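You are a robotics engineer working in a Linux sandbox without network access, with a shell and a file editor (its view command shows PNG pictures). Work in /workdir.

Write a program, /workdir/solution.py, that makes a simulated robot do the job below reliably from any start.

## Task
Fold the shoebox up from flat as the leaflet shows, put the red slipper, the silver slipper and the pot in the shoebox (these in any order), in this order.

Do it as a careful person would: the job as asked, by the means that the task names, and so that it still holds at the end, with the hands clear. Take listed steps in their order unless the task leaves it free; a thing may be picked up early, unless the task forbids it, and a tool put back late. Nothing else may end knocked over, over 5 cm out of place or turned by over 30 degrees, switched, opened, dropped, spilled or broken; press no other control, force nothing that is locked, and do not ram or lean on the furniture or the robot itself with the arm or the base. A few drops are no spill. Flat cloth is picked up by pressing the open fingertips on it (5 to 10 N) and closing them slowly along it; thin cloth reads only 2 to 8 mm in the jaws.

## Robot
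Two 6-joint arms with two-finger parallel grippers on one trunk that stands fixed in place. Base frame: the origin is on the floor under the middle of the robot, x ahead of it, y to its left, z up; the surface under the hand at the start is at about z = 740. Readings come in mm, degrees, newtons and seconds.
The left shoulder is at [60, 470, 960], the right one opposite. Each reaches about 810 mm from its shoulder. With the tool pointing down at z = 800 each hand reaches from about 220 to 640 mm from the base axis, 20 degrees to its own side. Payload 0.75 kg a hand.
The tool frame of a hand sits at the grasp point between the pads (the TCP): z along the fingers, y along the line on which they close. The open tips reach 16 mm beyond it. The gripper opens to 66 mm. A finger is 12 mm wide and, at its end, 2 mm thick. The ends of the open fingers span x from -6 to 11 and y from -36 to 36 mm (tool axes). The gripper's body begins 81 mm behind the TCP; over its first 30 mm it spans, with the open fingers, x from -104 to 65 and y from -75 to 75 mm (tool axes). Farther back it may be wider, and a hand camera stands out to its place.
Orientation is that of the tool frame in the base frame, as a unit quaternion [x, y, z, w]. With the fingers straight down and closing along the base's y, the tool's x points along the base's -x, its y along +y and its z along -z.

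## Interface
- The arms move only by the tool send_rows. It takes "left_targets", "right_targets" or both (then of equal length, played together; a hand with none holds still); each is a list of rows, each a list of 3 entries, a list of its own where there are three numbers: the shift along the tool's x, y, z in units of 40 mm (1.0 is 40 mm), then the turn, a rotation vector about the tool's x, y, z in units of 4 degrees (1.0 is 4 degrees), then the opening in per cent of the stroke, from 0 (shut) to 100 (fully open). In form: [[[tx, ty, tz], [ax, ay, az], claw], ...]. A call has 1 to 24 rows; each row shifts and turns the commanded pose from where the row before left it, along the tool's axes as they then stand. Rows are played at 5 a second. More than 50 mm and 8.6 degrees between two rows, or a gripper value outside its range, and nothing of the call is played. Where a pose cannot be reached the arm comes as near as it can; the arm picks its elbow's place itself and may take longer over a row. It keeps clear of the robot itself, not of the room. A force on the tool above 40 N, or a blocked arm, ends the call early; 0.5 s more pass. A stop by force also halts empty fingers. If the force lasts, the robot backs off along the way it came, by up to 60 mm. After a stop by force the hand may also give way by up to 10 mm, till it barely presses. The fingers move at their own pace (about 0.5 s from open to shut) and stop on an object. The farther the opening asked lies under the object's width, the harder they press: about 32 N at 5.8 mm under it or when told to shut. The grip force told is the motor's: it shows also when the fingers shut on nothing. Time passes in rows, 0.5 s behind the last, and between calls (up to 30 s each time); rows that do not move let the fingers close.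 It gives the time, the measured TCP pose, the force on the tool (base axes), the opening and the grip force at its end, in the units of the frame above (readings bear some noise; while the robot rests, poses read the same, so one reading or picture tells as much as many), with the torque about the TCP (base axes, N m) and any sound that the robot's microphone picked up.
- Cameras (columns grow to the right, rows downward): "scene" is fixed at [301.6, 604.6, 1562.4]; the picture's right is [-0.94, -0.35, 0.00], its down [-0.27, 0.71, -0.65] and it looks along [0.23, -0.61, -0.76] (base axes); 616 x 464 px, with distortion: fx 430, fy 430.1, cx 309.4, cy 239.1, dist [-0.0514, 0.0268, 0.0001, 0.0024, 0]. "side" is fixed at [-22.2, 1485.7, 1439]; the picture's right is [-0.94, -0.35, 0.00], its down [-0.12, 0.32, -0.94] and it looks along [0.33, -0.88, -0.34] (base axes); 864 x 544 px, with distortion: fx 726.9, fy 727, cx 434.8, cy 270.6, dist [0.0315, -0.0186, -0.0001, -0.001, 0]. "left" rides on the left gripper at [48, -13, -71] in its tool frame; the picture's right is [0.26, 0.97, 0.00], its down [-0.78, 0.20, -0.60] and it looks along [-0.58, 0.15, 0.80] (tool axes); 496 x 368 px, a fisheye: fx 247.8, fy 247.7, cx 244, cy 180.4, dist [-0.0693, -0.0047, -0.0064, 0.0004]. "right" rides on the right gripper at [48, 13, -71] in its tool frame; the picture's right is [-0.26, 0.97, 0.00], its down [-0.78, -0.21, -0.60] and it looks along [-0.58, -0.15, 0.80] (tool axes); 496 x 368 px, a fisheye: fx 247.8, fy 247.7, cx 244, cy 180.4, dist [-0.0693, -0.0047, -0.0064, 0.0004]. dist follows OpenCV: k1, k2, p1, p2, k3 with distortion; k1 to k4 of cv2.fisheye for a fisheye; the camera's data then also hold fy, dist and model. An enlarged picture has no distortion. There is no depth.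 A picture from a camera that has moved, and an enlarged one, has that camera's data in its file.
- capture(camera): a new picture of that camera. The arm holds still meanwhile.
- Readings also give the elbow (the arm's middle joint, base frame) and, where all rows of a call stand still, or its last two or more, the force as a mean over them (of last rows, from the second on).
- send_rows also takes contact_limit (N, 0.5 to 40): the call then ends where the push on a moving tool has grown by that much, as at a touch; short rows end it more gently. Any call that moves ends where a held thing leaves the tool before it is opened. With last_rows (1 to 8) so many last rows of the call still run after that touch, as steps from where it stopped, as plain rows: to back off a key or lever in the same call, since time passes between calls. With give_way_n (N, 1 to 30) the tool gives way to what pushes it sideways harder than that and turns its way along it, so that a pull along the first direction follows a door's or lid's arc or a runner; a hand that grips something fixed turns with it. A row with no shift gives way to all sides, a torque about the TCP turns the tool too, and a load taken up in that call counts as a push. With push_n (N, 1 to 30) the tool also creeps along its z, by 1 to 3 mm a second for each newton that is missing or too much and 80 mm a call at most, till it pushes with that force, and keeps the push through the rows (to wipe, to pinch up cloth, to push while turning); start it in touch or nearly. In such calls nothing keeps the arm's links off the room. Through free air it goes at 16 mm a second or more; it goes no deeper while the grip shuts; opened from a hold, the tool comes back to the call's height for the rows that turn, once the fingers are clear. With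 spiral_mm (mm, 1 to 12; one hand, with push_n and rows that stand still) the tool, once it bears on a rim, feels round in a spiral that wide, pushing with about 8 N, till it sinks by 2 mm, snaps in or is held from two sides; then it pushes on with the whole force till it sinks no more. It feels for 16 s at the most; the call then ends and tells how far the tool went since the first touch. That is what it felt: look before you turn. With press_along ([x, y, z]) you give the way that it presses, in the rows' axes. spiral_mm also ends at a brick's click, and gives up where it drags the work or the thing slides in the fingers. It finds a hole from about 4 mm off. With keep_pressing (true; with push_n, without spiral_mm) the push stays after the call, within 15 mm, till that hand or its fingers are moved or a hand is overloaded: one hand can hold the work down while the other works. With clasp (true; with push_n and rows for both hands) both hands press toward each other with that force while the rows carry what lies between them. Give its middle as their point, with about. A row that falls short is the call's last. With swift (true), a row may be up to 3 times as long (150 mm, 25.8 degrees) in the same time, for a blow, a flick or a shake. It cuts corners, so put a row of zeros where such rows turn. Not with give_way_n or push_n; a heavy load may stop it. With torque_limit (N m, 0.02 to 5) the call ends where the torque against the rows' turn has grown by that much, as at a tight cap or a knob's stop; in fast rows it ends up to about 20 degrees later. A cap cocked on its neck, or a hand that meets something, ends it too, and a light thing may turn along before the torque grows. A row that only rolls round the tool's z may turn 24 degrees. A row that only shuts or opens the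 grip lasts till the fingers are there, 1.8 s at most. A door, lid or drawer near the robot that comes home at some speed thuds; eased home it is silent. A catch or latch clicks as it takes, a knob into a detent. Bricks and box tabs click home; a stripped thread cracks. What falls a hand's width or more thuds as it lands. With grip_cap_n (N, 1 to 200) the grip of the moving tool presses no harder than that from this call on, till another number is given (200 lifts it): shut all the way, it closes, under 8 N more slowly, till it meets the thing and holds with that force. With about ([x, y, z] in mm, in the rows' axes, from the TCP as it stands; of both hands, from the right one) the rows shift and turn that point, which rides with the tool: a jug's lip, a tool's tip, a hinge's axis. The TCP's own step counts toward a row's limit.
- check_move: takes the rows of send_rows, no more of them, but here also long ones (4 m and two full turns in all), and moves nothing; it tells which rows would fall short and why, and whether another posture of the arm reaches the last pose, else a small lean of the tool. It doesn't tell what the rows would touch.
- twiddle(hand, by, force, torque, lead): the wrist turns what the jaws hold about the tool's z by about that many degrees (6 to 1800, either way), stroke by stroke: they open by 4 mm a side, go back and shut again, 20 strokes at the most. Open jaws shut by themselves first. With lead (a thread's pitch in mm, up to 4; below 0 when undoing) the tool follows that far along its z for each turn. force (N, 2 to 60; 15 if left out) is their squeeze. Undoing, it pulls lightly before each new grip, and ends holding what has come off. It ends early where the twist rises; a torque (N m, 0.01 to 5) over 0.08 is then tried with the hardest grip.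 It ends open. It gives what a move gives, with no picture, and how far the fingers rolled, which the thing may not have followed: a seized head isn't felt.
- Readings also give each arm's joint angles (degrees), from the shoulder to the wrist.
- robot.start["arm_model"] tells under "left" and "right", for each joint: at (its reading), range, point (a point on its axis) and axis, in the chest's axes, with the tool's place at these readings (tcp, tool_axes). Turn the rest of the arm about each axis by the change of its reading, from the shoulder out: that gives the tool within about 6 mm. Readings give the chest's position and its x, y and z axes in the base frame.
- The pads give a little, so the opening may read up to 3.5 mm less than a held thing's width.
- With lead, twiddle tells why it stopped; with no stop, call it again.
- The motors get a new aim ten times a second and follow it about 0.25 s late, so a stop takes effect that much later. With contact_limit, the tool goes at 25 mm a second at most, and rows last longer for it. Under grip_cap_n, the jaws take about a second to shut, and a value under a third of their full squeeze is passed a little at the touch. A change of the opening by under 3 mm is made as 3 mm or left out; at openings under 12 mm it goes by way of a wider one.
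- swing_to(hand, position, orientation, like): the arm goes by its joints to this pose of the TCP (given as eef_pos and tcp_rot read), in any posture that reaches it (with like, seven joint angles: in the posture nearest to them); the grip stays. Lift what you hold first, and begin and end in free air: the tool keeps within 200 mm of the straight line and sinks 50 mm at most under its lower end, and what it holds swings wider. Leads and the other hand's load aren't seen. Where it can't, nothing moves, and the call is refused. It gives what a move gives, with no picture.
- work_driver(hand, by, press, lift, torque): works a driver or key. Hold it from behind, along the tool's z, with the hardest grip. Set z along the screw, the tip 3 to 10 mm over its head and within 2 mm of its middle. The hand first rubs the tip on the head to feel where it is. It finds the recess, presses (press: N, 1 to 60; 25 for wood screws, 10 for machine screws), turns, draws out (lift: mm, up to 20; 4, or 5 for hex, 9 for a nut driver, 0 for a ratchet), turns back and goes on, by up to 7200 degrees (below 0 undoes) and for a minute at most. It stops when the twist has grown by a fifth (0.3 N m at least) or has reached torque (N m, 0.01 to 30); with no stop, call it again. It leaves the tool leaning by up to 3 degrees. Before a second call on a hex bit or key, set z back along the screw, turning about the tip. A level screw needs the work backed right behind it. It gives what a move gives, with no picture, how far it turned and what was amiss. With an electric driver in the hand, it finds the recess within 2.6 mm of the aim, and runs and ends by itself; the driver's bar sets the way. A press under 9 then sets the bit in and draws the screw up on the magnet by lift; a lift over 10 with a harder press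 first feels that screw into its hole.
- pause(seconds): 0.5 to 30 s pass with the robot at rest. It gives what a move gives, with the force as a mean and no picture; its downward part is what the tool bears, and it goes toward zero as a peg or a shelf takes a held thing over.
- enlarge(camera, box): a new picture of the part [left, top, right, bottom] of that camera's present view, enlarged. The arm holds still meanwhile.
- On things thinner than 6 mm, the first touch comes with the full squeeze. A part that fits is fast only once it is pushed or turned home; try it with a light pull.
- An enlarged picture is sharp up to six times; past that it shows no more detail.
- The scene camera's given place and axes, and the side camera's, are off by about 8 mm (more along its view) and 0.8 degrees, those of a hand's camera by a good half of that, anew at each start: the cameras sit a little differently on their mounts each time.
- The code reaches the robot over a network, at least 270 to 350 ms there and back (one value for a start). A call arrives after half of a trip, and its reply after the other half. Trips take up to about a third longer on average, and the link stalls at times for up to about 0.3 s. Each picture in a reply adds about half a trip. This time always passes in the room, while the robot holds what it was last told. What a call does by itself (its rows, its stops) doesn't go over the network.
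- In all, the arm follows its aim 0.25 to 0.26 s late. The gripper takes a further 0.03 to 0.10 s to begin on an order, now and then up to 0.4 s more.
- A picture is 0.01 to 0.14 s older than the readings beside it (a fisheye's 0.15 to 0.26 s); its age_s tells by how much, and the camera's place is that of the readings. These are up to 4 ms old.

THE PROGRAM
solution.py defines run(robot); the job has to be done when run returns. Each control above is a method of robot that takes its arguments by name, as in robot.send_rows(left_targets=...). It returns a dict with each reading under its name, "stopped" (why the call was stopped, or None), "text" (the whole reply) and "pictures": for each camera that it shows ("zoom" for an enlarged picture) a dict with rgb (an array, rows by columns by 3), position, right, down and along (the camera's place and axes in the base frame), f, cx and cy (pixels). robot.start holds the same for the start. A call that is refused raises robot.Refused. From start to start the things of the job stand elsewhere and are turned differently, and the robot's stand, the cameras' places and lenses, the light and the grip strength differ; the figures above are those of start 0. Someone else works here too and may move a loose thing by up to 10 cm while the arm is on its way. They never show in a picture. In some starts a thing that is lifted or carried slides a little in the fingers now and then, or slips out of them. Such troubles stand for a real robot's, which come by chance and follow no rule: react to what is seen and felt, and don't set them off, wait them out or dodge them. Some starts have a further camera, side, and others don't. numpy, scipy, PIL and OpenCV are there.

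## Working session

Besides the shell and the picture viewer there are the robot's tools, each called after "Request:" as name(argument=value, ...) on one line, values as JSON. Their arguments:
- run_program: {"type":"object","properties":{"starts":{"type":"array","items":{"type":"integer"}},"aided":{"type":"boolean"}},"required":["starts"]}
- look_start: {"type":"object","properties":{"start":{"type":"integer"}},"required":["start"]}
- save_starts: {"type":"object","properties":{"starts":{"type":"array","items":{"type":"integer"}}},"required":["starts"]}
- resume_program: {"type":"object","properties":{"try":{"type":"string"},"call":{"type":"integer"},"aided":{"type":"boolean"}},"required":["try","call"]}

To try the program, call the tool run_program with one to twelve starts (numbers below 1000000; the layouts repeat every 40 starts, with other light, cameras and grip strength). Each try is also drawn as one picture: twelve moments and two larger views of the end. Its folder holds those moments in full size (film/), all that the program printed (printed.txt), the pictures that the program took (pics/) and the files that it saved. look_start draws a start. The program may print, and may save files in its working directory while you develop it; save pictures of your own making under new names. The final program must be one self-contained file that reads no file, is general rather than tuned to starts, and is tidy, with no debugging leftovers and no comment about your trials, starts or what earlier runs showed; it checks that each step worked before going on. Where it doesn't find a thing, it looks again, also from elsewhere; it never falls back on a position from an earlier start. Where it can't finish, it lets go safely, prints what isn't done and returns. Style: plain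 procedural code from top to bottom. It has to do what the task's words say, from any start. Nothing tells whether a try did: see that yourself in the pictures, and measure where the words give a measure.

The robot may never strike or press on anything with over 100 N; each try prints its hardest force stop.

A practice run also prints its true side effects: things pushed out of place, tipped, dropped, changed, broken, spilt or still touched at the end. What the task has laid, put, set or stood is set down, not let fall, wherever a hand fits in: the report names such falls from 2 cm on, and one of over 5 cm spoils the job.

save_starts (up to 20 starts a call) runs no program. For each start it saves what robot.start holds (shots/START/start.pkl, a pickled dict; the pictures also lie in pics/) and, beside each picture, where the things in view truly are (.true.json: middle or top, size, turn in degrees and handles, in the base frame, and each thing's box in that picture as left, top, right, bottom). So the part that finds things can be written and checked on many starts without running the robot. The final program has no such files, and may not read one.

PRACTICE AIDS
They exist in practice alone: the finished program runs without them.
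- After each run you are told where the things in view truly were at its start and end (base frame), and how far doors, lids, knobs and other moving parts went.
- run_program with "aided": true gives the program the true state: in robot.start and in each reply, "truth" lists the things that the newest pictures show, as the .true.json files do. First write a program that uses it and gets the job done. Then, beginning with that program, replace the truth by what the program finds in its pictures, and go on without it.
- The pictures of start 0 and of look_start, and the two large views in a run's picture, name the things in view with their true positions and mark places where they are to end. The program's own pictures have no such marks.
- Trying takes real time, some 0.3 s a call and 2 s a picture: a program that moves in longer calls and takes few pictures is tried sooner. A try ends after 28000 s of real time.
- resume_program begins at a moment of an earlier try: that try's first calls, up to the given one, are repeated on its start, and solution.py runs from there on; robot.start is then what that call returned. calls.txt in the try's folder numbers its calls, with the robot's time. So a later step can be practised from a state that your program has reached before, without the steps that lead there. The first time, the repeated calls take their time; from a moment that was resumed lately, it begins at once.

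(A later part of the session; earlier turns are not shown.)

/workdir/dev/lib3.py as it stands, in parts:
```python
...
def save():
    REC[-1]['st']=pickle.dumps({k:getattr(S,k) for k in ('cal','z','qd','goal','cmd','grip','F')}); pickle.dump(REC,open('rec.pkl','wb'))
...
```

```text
truly, at the end (base frame, mm): shoebox middle [365.0, 1.0, 741.0], turned -81.0 degrees; red slipper middle [359.0, 51.0, 760.0], turned -81.0 degrees; shoebox inside top [369.0, 2.0, 742.0], turned -81.0 degrees; silver slipper middle [368.0, -16.0, 760.0], turned -82.0 degrees; pot middle [378.0, -67.0, 761.0], turned -90.0 degrees; shoebox left wall top middle [349.0, 104.0, 798.0], turned to 87.5 degrees (shut 90.0, open 0.0); shoebox right wall top middle [381.0, -101.0, 798.0], turned to 89.8 degrees (shut 90.0, open 0.0); shoebox left outer wall middle [349.0, 106.0, 770.0], turned to 89.5 degrees (shut 90.0, open 0.0); shoebox right front ear middle [340.0, -107.0, 768.0], turned to 89.6 degrees (shut 90.0, open 0.0); shoebox left back ear middle [390.0, 110.0, 768.0], turned to 89.6 degrees (shut 90.0, open 0.0); shoebox left inner wall middle [349.0, 101.0, 770.0], turned to 91.7 degrees (shut 90.0, open 0.0); shoebox left front ear middle [308.0, 97.0, 768.0], turned to 89.6 degrees (shut 90.0, open 0.0); shoebox right outer wall middle [382.0, -103.0, 770.0], turned to 89.5 degrees (shut 90.0, open 0.0); shoebox right inner wall middle [381.0, -98.0, 770.0], turned to 89.4 degrees (shut 90.0, open 0.0); shoebox right back ear middle [422.0, -94.0, 768.0], turned to 89.6 degrees (shut 90.0, open 0.0); shoebox front wall middle [290.0, -10.0, 770.0], turned to 89.6 degrees (shut 90.0, open 0.0)
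truly, parts that move: shoebox left wall top turns from 90 (shut) to 0 (open) degrees: 0 at the start, 0 to 103.9 on the way, 87.5 at the end; shoebox left outer wall turns from 90 (shut) to 0 (open) degrees: 0 at the start, -0.1 to 90.4 on the way, 89.5 at the end; shoebox left inner wall turns from 90 (shut) to 0 (open) degrees: 0 at the start, 0 to 108 on the way, 91.7 at the end; shoebox left back ear turns from 90 (shut) to 0 (open) degrees: 0 at the start, -72.9 to 160.2 on the way, 89.6 at the end; shoebox left front ear turns from 90 (shut) to 0 (open) degrees: 0 at the start, -72.7 to 159.8 on the way, 89.6 at the end; shoebox right inner wall turns from 90 (shut) to 0 (open) degrees: 0 at the start, 0 to 96 on the way, 89.4 at the end; shoebox right front ear turns from 90 (shut) to 0 (open) degrees: 0 at the start, -72.7 to 159.1 on the way, 89.6 at the end; shoebox right wall top turns from 90 (shut) to 0 (open) degrees: 0 at the start, 0 to 103.5 on the way, 89.8 at the end

start 2036: the program ran to its end; ended at 746 s after 362 calls; force stops 0; side effects: none; picture: runs/079_start2036/film.png
truly, at the start (base frame, mm): shoebox middle [485.0, -129.0, 741.0], turned -83.0 degrees; red slipper middle [398.0, 194.0, 758.0], turned 101.0 degrees; shoebox inside top [489.0, -128.0, 742.0], turned -83.0 degrees; silver slipper middle [441.0, -468.0, 758.0], turned -162.0 degrees; pot middle [556.0, -438.0, 759.0], turned -96.0 degrees; shoebox left front ear middle [366.0, -4.0, 741.0], turned to 0.0 degrees (shut 90.0, open 0.0); shoebox front wall middle [381.0, -141.0, 741.0], turned to 0.0 degrees (shut 90.0, open 0.0); shoebox left wall top middle [465.0, 35.0, 741.0], turned to 0.0 degrees (shut 90.0, open 0.0); shoebox left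 outer wall middle [469.0, 5.0, 741.0], turned to 0.0 degrees (shut 90.0, open 0.0); shoebox left inner wall middle [462.0, 66.0, 741.0], turned to 0.0 degrees (shut 90.0, open 0.0); shoebox right front ear middle [398.0, -278.0, 741.0], turned to 0.0 degrees (shut 90.0, open 0.0); shoebox right inner wall middle [508.0, -323.0, 741.0], turned to 0.0 degrees (shut 90.0, open 0.0); shoebox right wall top middle [504.0, -293.0, 741.0], turned to 0.0 degrees (shut 90.0, open 0.0); shoebox right outer wall middle [500.0, -262.0, 741.0], turned to 0.0 degrees (shut 90.0, open 0.0); shoebox left back ear middle [571.0, 20.0, 741.0], turned to 0.0 degrees (shut 90.0, open 0.0); shoebox back wall middle [588.0, -117.0, 741.0], turned to 0.0 degrees (shut 90.0, open 0.0)
truly, at the end (base frame, mm): shoebox middle [371.0, 0.0, 741.0], turned -83.0 degrees; red slipper middle [367.0, 51.0, 760.0], turned 97.0 degrees; shoebox inside top [375.0, 1.0, 742.0], turned -83.0 degrees; silver slipper middle [370.0, -12.0, 760.0], turned -83.0 degrees; pot middle [378.0, -68.0, 761.0], turned -99.0 degrees; shoebox left wall top middle [358.0, 103.0, 798.0], turned to 88.2 degrees (shut 90.0, open 0.0); shoebox right wall top middle [384.0, -103.0, 798.0], turned to 87.8 degrees (shut 90.0, open 0.0); shoebox right front ear middle [343.0, -108.0, 768.0], turned to 89.6 degrees (shut 90.0, open 0.0); shoebox left outer wall middle [358.0, 105.0, 770.0], turned to 89.5 degrees (shut 90.0, open 0.0); shoebox left inner wall middle [359.0, 100.0, 770.0], turned to 91.1 degrees (shut 90.0, open 0.0); shoebox right outer wall middle [385.0, -105.0, 770.0], turned to 89.5 degrees (shut 90.0, open 0.0); shoebox left back ear middle [399.0, 108.0, 768.0], turned to 89.6 degrees (shut 90.0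, open 0.0); shoebox left front ear middle [317.0, 98.0, 768.0], turned to 89.6 degrees (shut 90.0, open 0.0); shoebox right inner wall middle [384.0, -100.0, 770.0], turned to 91.5 degrees (shut 90.0, open 0.0); shoebox right back ear middle [426.0, -97.0, 768.0], turned to 89.6 degrees (shut 90.0, open 0.0); shoebox front wall middle [296.0, -9.0, 770.0], turned to 89.5 degrees (shut 90.0, open 0.0)
truly, parts that move: shoebox left front ear turns from 90 (shut) to 0 (open) degrees: 0 at the start, -73.3 to 160.1 on the way, 89.6 at the end; shoebox front wall turns from 90 (shut) to 0 (open) degrees: 0 at the start, 0 to 162.4 on the way, 89.5 at the end; shoebox left wall top turns from 90 (shut) to 0 (open) degrees: 0 at the start, 0 to 103.6 on the way, 88.2 at the end; shoebox left outer wall turns from 90 (shut) to 0 (open) degrees: 0 at the start, -0.1 to 90.4 on the way, 89.5 at the end; shoebox left inner wall turns from 90 (shut) to 0 (open) degrees: 0 at the start, 0 to 105.9 on the way, 91.1 at the end; shoebox right front ear turns from 90 (shut) to 0 (open) degrees: 0 at the start, -73.3 to 158.9 on the way, 89.6 at the end; shoebox right inner wall turns from 90 (shut) to 0 (open) degrees: 0 at the start, 0 to 106.2 on the way, 91.5 at the end; shoebox right wall top turns from 90 (shut) to 0 (open) degrees: 0 at the start, 0 to 103.6 on the way, 87.8 at the end

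start 2037: the program ran to its end; ended at 799 s after 378 calls; force stops 0; side effects: none; picture: runs/079_start2037/film.png
truly, at the start (base frame, mm): shoebox middle [434.0, -14.0, 741.0], turned -110.0 degrees; red slipper middle [322.0, 267.0, 758.0], turned 84.0 degrees; shoebox inside top [438.0, -16.0, 742.0], turned -110.0 degrees; silver slipper middle [362.0, -368.0, 758.0], turned 43.0 degrees; pot middle [527.0, -337.0, 759.0], turned -80.0 degrees; shoebox left front ear middle [384.0, 150.0, 741.0], turned to 0.0 degrees (shut 90.0, open 0.0); shoebox right inner wall middle [368.0, -198.0, 741.0], turned to 0.0 degrees (shut 90.0, open 0.0); shoebox front wall middle [336.0, 21.0, 741.0], turned to 0.0 degrees (shut 90.0, open 0.0); shoebox right wall top middle [378.0, -170.0, 741.0], turned to 0.0 degrees (shut 90.0, open 0.0); shoebox right outer wall middle [389.0, -141.0, 741.0], turned to 0.0 degrees (shut 90.0, open 0.0); shoebox left outer wall middle [480.0, 112.0, 741.0], turned to 0.0 degrees (shut 90.0, open 0.0); shoebox right front ear middle [291.0, -109.0, 741.0], turned to 0.0 degrees (shut 90.0, open 0.0); shoebox right back ear middle [485.0, -179.0, 741.0], turned to 0.0 degrees (shut 90.0, open 0.0); shoebox left wall top middle [490.0, 141.0, 741.0], turned to 0.0 degrees (shut 90.0, open 0.0); shoebox left inner wall middle [500.0, 170.0, 741.0], turned to 0.0 degrees (shut 90.0, open 0.0); shoebox left back ear middle [578.0, 81.0, 741.0], turned to 0.0 degrees (shut 90.0, open 0.0)
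truly, at the end (base frame, mm): shoebox middle [356.0, -7.0, 741.0], turned -84.0 degrees; red slipper middle [345.0, 43.0, 760.0], turned 97.0 degrees; shoebox inside top [360.0, -7.0, 742.0], turned -84.0 degrees; silver slipper middle [359.0, -23.0, 760.0], turned 97.0 degrees; pot middle [362.0, -79.0, 761.0], turned -84.0 degrees; shoebox right wall top middle [368.0, -110.0, 798.0], turned to 87.6 degrees (shut 90.0, open 0.0); shoebox left wall top middle [344.0, 96.0, 798.0], turned to 88.4 degrees (shut 90.0, open 0.0); shoebox right front ear middle [326.0, -115.0, 768.0], turned to 89.6 degrees (shut 90.0, open 0.0); shoebox right outer wall middle [368.0, -113.0, 770.0], turned to 89.5 degrees (shut 90.0, open 0.0); shoebox right inner wall middle [367.0, -108.0, 770.0], turned to 91.7 degrees (shut 90.0, open 0.0); shoebox left outer wall middle [344.0, 98.0, 770.0], turned to 89.5 degrees (shut 90.0, open 0.0); shoebox left back ear middle [386.0, 100.0, 768.0], turned to 89.6 degrees (shut 90.0, open 0.0); shoebox left inner wall middle [345.0, 93.0, 770.0], turned to 90.9 degrees (shut 90.0, open 0.0); shoebox left front ear middle [303.0, 91.0, 768.0], turned to 89.6 degrees (shut 90.0, open 0.0); shoebox right back ear middle [409.0, -106.0, 768.0], turned to 89.6 degrees (shut 90.0, open 0.0); shoebox front wall middle [280.0, -16.0, 770.0], turned to 89.3 degrees (shut 90.0, open 0.0)
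truly, parts that move: shoebox left front ear turns from 90 (shut) to 0 (open) degrees: 0 at the start, -73 to 159.6 on the way, 89.6 at the end; shoebox right inner wall turns from 90 (shut) to 0 (open) degrees: 0 at the start, 0 to 106.9 on the way, 91.7 at the end; shoebox front wall turns from 90 (shut) to 0 (open) degrees: 0 at the start, 0 to 162.4 on the way, 89.3 at the end; shoebox right wall top turns from 90 (shut) to 0 (open) degrees: 0 at the start, 0 to 103.8 on the way, 87.6 at the end; shoebox right outer wall turns from 90 (shut) to 0 (open) degrees: 0 at the start, -0.1 to 90.4 on the way, 89.5 at the end; shoebox left outer wall turns from 90 (shut) to 0 (open) degrees: 0 at the start, -0.1 to 90.4 on the way, 89.5 at the end; shoebox right front ear turns from 90 (shut) to 0 (open) degrees: 0 at the start, -73 to 159.2 on the way, 89.6 at the end; shoebox right back ear turns from 90 (shut) to 0 (open) degrees: 0 at the start, -73.3 to 158.3 on the way, 89.6 at the end

start 2038: the program ran to its end; ended at 765 s after 367 calls; force stops 0; side effects: none; picture: runs/079_start2038/film.png
truly, at the start (base frame, mm): shoebox middle [443.0, -110.0, 741.0], turned 85.0 degrees; red slipper middle [372.0, 296.0, 758.0], turned -5.0 degrees; shoebox inside top [439.0, -109.0, 742.0], turned 85.0 degrees; silver slipper middle [359.0, -379.0, 758.0], turned 113.0 degrees; pot middle [558.0, -341.0, 759.0], turned -87.0 degrees; shoebox right back ear middle [352.0, 37.0, 741.0], turned to 0.0 degrees (shut 90.0, open 0.0); shoebox right wall top middle [457.0, 55.0, 741.0], turned to 0.0 degrees (shut 90.0, open 0.0); shoebox right inner wall middle [460.0, 85.0, 741.0], turned to 0.0 degrees (shut 90.0, open 0.0); shoebox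 right outer wall middle [455.0, 24.0, 741.0], turned to 0.0 degrees (shut 90.0, open 0.0); shoebox left back ear middle [328.0, -238.0, 741.0], turned to 0.0 degrees (shut 90.0, open 0.0); shoebox left outer wall middle [431.0, -244.0, 741.0], turned to 0.0 degrees (shut 90.0, open 0.0); shoebox left wall top middle [428.0, -274.0, 741.0], turned to 0.0 degrees (shut 90.0, open 0.0); shoebox left inner wall middle [425.0, -305.0, 741.0], turned to 0.0 degrees (shut 90.0, open 0.0); shoebox back wall middle [338.0, -100.0, 741.0], turned to -0.0 degrees (shut 90.0, open 0.0); shoebox right front ear middle [557.0, 18.0, 741.0], turned to 0.0 degrees (shut 90.0, open 0.0); shoebox left front ear middle [533.0, -256.0, 741.0], turned to 0.0 degrees (shut 90.0, open 0.0)
truly, at the end (base frame, mm): shoebox middle [370.0, 2.0, 741.0], turned 98.0 degrees; red slipper middle [358.0, 53.0, 760.0], turned -82.0 degrees; shoebox inside top [366.0, 1.0, 742.0], turned 98.0 degrees; silver slipper middle [372.0, -12.0, 760.0], turned 98.0 degrees; pot middle [378.0, -68.0, 761.0], turned -91.0 degrees; shoebox left wall top middle [384.0, -101.0, 798.0], turned to 88.5 degrees (shut 90.0, open 0.0); shoebox right wall top middle [356.0, 105.0, 798.0], turned to 88.2 degrees (shut 90.0, open 0.0); shoebox left back ear middle [343.0, -106.0, 768.0], turned to 89.6 degrees (shut 90.0, open 0.0); shoebox left outer wall middle [385.0, -103.0, 770.0], turned to 89.5 degrees (shut 90.0, open 0.0); shoebox right outer wall middle [356.0, 107.0, 770.0], turned to 89.5 degrees (shut 90.0, open 0.0); shoebox left inner wall middle [384.0, -98.0, 770.0], turned to 90.8 degrees (shut 90.0, open 0.0); shoebox right inner wall middle [357.0, 102.0, 770.0], turned to 91.0 degrees (shut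 90.0, open 0.0); shoebox right front ear middle [398.0, 110.0, 768.0], turned to 89.6 degrees (shut 90.0, open 0.0); shoebox right back ear middle [315.0, 99.0, 768.0], turned to 89.6 degrees (shut 90.0, open 0.0); shoebox left front ear middle [426.0, -95.0, 768.0], turned to 89.6 degrees (shut 90.0, open 0.0); shoebox back wall middle [295.0, -8.0, 770.0], turned to 89.4 degrees (shut 90.0, open 0.0)
truly, parts that move: shoebox right back ear turns from 90 (shut) to 0 (open) degrees: 0 at the start, -72.8 to 159.8 on the way, 89.6 at the end; shoebox right wall top turns from 90 (shut) to 0 (open) degrees: 0 at the start, 0 to 104.2 on the way, 88.2 at the end; shoebox right inner wall turns from 90 (shut) to 0 (open) degrees: 0 at the start, 0 to 106.4 on the way, 91 at the end; shoebox right outer wall turns from 90 (shut) to 0 (open) degrees: 0 at the start, -0.1 to 90.4 on the way, 89.5 at the end; shoebox left back ear turns from 90 (shut) to 0 (open) degrees: 0 at the start, -72.8 to 159.9 on the way, 89.6 at the end; shoebox left outer wall turns from 90 (shut) to 0 (open) degrees: 0 at the start, -0.1 to 90.4 on the way, 89.5 at the end; shoebox left wall top turns from 90 (shut) to 0 (open) degrees: 0 at the start, 0 to 104 on the way, 88.5 at the end; shoebox left inner wall turns from 90 (shut) to 0 (open) degrees: 0 at the start, 0 to 106 on the way, 90.8 at the end

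start 2039: the program ran to its end; ended at 775 s after 375 calls; force stops 0; side effects: none; picture: runs/079_start2039/film.png
truly, at the start (base frame, mm): shoebox middle [411.0, -17.0, 741.0], turned -91.0 degrees; red slipper middle [403.0, 336.0, 758.0], turned -56.0 degrees; shoebox inside top [415.0, -17.0, 742.0], turned -91.0 degrees; silver slipper middle [327.0, -298.0, 758.0], turned 14.0 degrees; pot middle [534.0, -286.0, 759.0], turned -86.0 degrees; shoebox left front ear middle [311.0, 123.0, 741.0], turned to 0.0 degrees (shut 90.0, open 0.0); shoebox left outer wall middle [414.0, 117.0, 741.0], turned to 0.0 degrees (shut 90.0, open 0.0); shoebox left wall top middle [415.0, 148.0, 741.0], turned to 0.0 degrees (shut 90.0, open 0.0); shoebox left inner wall middle [416.0, 178.0, 741.0], turned to 0.0 degrees (shut 90.0, open 0.0); shoebox right wall top middle [407.0, -182.0, 741.0], turned to 0.0 degrees (shut 90.0, open 0.0); shoebox right inner wall middle [407.0, -213.0, 741.0], turned to 0.0 degrees (shut 90.0, open 0.0); shoebox right outer wall middle [408.0, -152.0, 741.0], turned to 0.0 degrees (shut 90.0, open 0.0); shoebox front wall middle [307.0, -15.0, 741.0], turned to 0.0 degrees (shut 90.0, open 0.0); shoebox right front ear middle [305.0, -152.0, 741.0], turned to 0.0 degrees (shut 90.0, open 0.0); shoebox left back ear middle [517.0, 118.0, 741.0], turned to 0.0 degrees (shut 90.0, open 0.0); shoebox right back ear middle [511.0, -157.0, 741.0], turned to 0.0 degrees (shut 90.0, open 0.0)
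truly, at the end (base frame, mm): shoebox middle [368.0, -2.0, 741.0], turned -83.0 degrees; red slipper middle [359.0, 48.0, 760.0], turned -83.0 degrees; shoebox inside top [372.0, -1.0, 742.0], turned -83.0 degrees; silver slipper middle [370.0, -17.0, 760.0], turned -84.0 degrees; pot middle [375.0, -72.0, 761.0], turned -90.0 degrees; shoebox right wall top middle [380.0, -105.0, 798.0], turned to 87.8 degrees (shut 90.0, open 0.0); shoebox left wall top middle [356.0, 101.0, 798.0], turned to 89.2 degrees (shut 90.0, open 0.0); shoebox right front ear middle [339.0, -110.0, 768.0], turned to 89.6 degrees (shut 90.0, open 0.0); shoebox right outer wall middle [381.0, -107.0, 770.0], turned to 89.5 degrees (shut 90.0, open 0.0); shoebox left outer wall middle [356.0, 103.0, 770.0], turned to 89.5 degrees (shut 90.0, open 0.0); shoebox right inner wall middle [380.0, -102.0, 770.0], turned to 91.5 degrees (shut 90.0, open 0.0); shoebox left back ear middle [397.0, 106.0, 768.0], turned to 89.6 degrees (shut 90.0, open 0.0); shoebox left inner wall middle [356.0, 98.0, 770.0], turned to 90.1 degrees (shut 90.0, open 0.0); shoebox left front ear middle [314.0, 96.0, 768.0], turned to 89.6 degrees (shut 90.0, open 0.0); shoebox right back ear middle [422.0, -100.0, 768.0], turned to 89.6 degrees (shut 90.0, open 0.0); shoebox front wall middle [293.0, -11.0, 770.0], turned to 89.9 degrees (shut 90.0, open 0.0)
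truly, parts that move: shoebox left front ear turns from 90 (shut) to 0 (open) degrees: 0 at the start, -71.9 to 160.2 on the way, 89.6 at the end; shoebox left outer wall turns from 90 (shut) to 0 (open) degrees: 0 at the start, -0.1 to 90.5 on the way, 89.5 at the end; shoebox left wall top turns from 90 (shut) to 0 (open) degrees: 0 at the start, 0 to 103.8 on the way, 89.2 at the end; shoebox left inner wall turns from 90 (shut) to 0 (open) degrees: 0 at the start, -0.1 to 94.5 on the way, 90.1 at the end; shoebox right wall top turns from 90 (shut) to 0 (open) degrees: 0 at the start, 0 to 103.8 on the way, 87.8 at the end; shoebox right inner wall turns from 90 (shut) to 0 (open) degrees: 0 at the start, 0 to 106.3 on the way, 91.5 at the end; shoebox right outer wall turns from 90 (shut) to 0 (open) degrees: 0 at the start, -0.1 to 90.4 on the way, 89.5 at the end; shoebox front wall turns from 90 (shut) to 0 (open) degrees: 0 at the start, 0 to 161.8 on the way, 89.9 at the end
```

```bash
cd /workdir && cmp solution.py dev/sol_079.py && echo same && ls runs | grep '^079' && for d in runs/079_*; do echo "$d: $(wc -c < $d/printed.txt) bytes printed"; done; ls runs/079_start2039
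```

```text
same
079_start2030
079_start2031
079_start2032
079_start2033
079_start2034
079_start2035
079_start2036
079_start2037
079_start2038
079_start2039
runs/079_start2030: 0 bytes printed
runs/079_start2031: 0 bytes printed
runs/079_start2032: 0 bytes printed
runs/079_start2033: 0 bytes printed
runs/079_start2034: 0 bytes printed
runs/079_start2035: 0 bytes printed
runs/079_start2036: 0 bytes printed
runs/079_start2037: 0 bytes printed
runs/079_start2038: 0 bytes printed
runs/079_start2039: 0 bytes printed
calls.txt
film
film.png
pics
printed.txt
solution.py
```

View /workdir/runs/079_start2039/film.png

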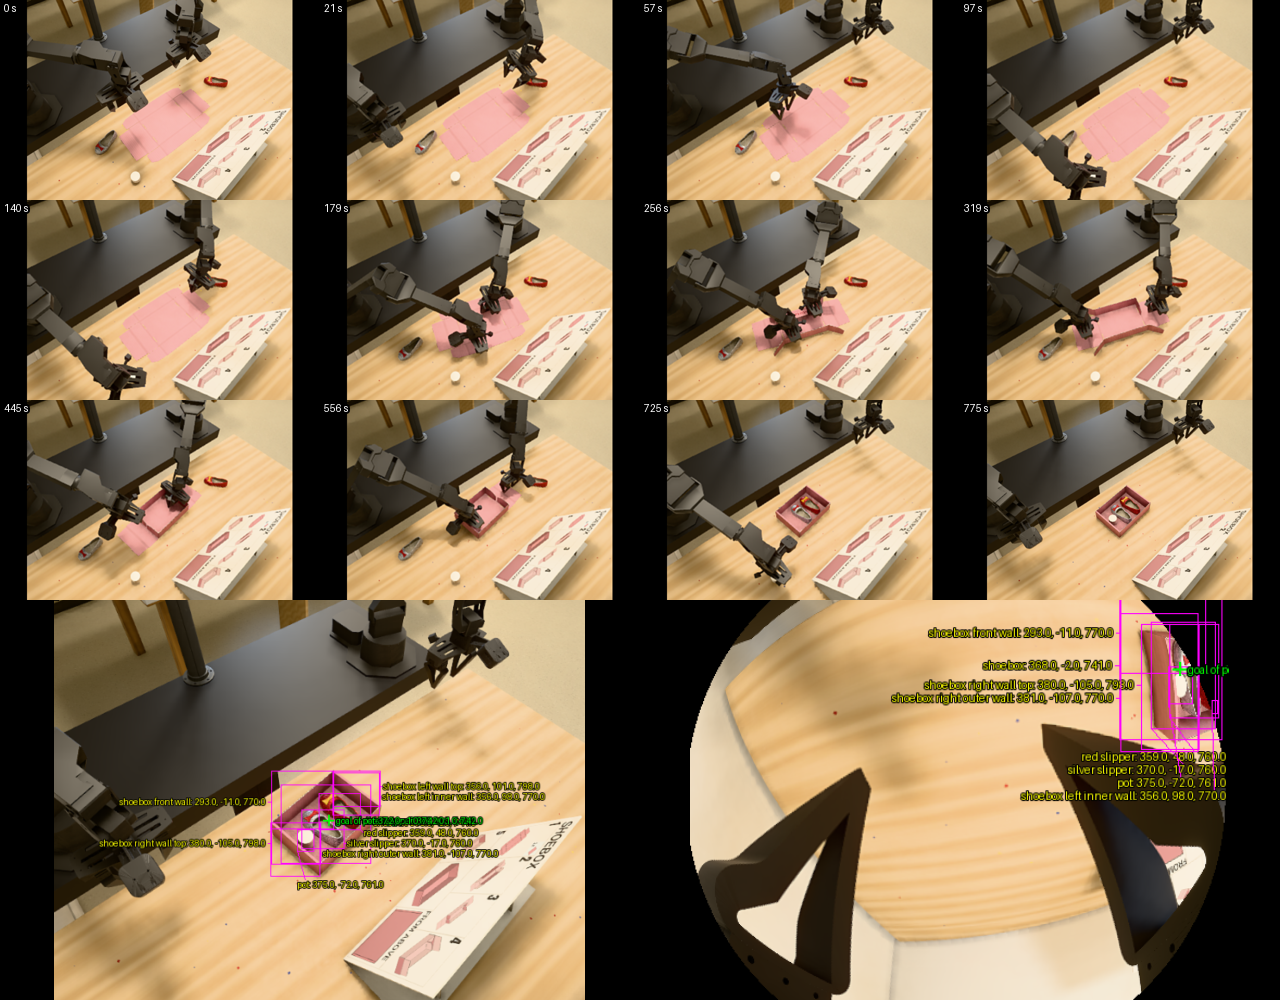

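```bash
cd /workdir && ls runs/079_start2030/film | tail -4 && python - <<'E'
from PIL import Image, ImageDraw
import glob, os
tiles=[]
for d in sorted(glob.glob('runs/079_*')):
    fs=sorted(glob.glob(d+'/film/*'))
    print(d, os.path.basename(fs[-1]), len(fs))
    f=Image.open(d+'/film.png').convert('RGB')
    t=None
    for p in reversed(fs):
        im=Image.open(p).convert('RGB')
        if 'end' not in os.path.basename(p):
            t=im; break
    t=t.resize((500,int(500*t.height/t.width)))
    ImageDraw.Draw(t).text((4,4),d[-4:],fill=(255,255,0))
    tiles.append(t)
h=max(t.height for t in tiles)
s=Image.new('RGB',(2000,h*3))
for i,t in enumerate(tiles): s.paste(t,((i%4)*500,(i//4)*h))
s.save('dev/ends_079.png')
E
grep -ihE "left the tool|slip|thud|stopped" runs/079_*/calls.txt | head -20; head -3 runs/079_start2030/calls.txt
```

```text
08_399s.png
09_495s.png
10_690s.png
11_744s.png
runs/079_start2030 11_744s.png 12
runs/079_start2031 11_795s.png 12
runs/079_start2032 11_729s.png 12
runs/079_start2033 11_745s.png 12
runs/079_start2034 11_745s.png 12
runs/079_start2035 11_724s.png 12
runs/079_start2036 11_746s.png 12
runs/079_start2037 11_799s.png 12
runs/079_start2038 11_765s.png 12
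runs/079_start2039 11_775s.png 12
1 1.9 s swing_to
2 3.6 s swing_to
3 3.9 s capture
```

View /workdir/dev/ends_079.png

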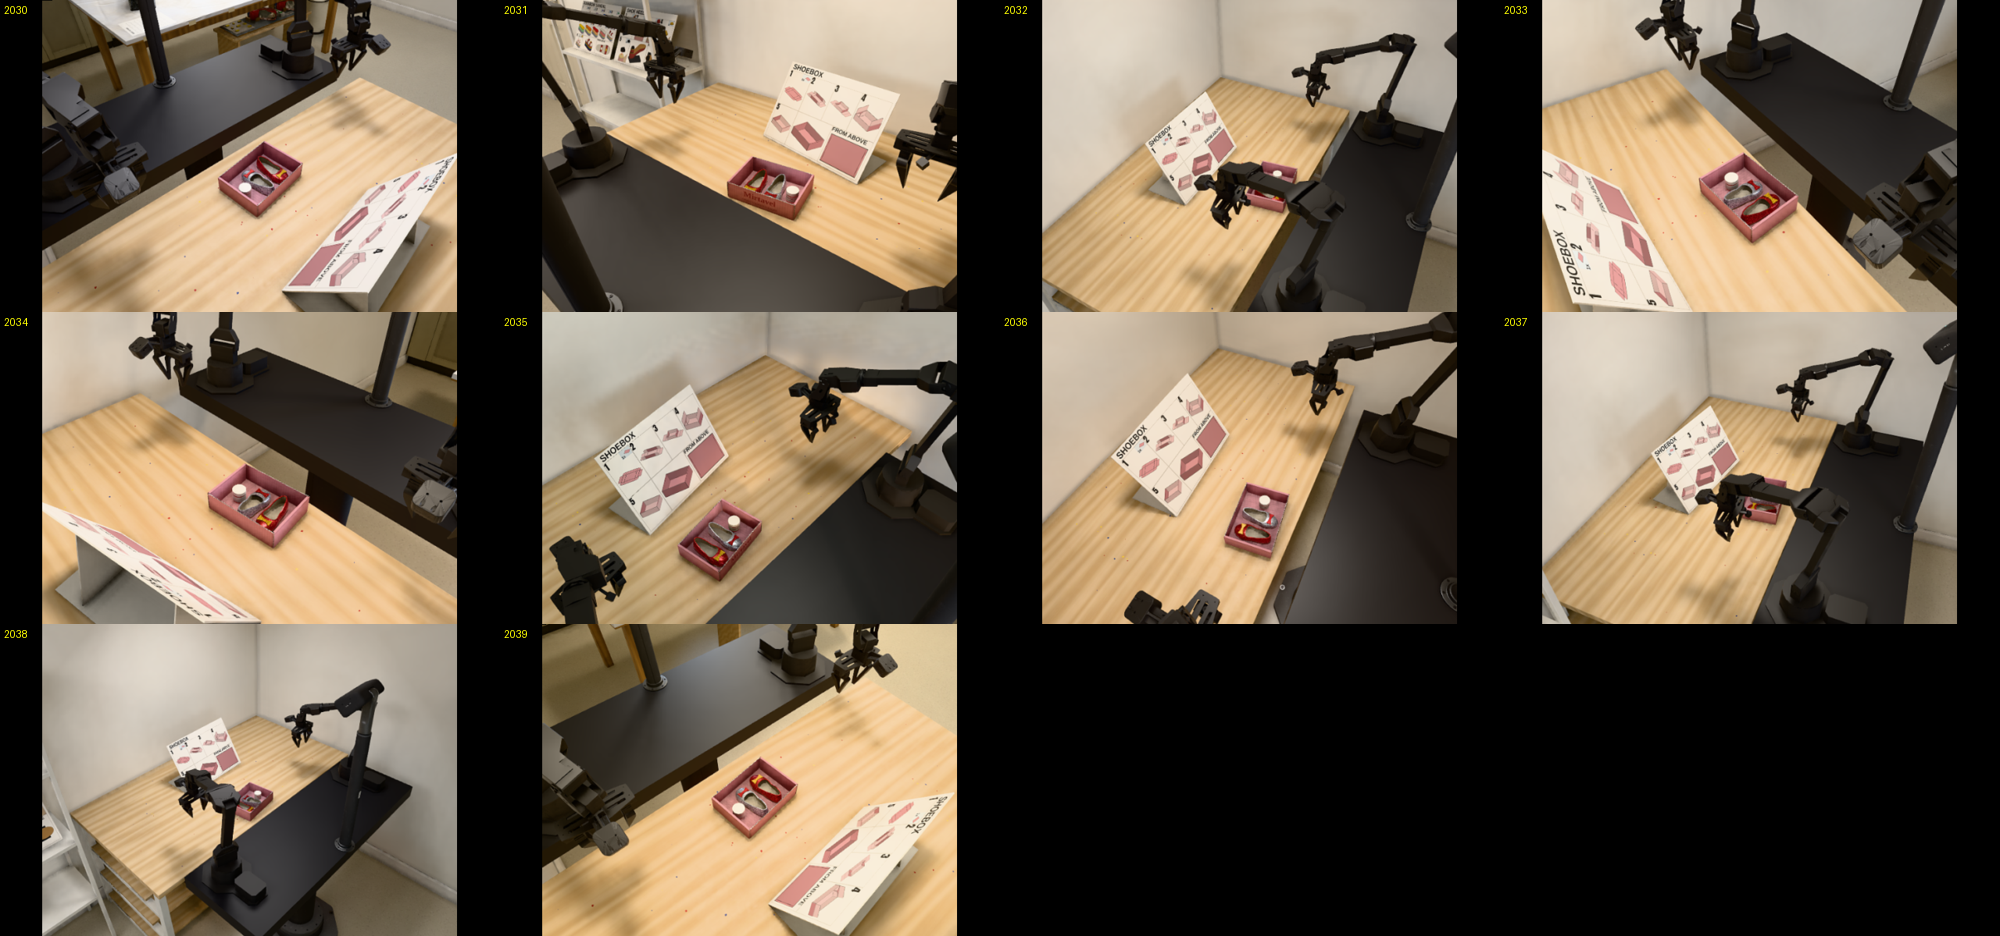

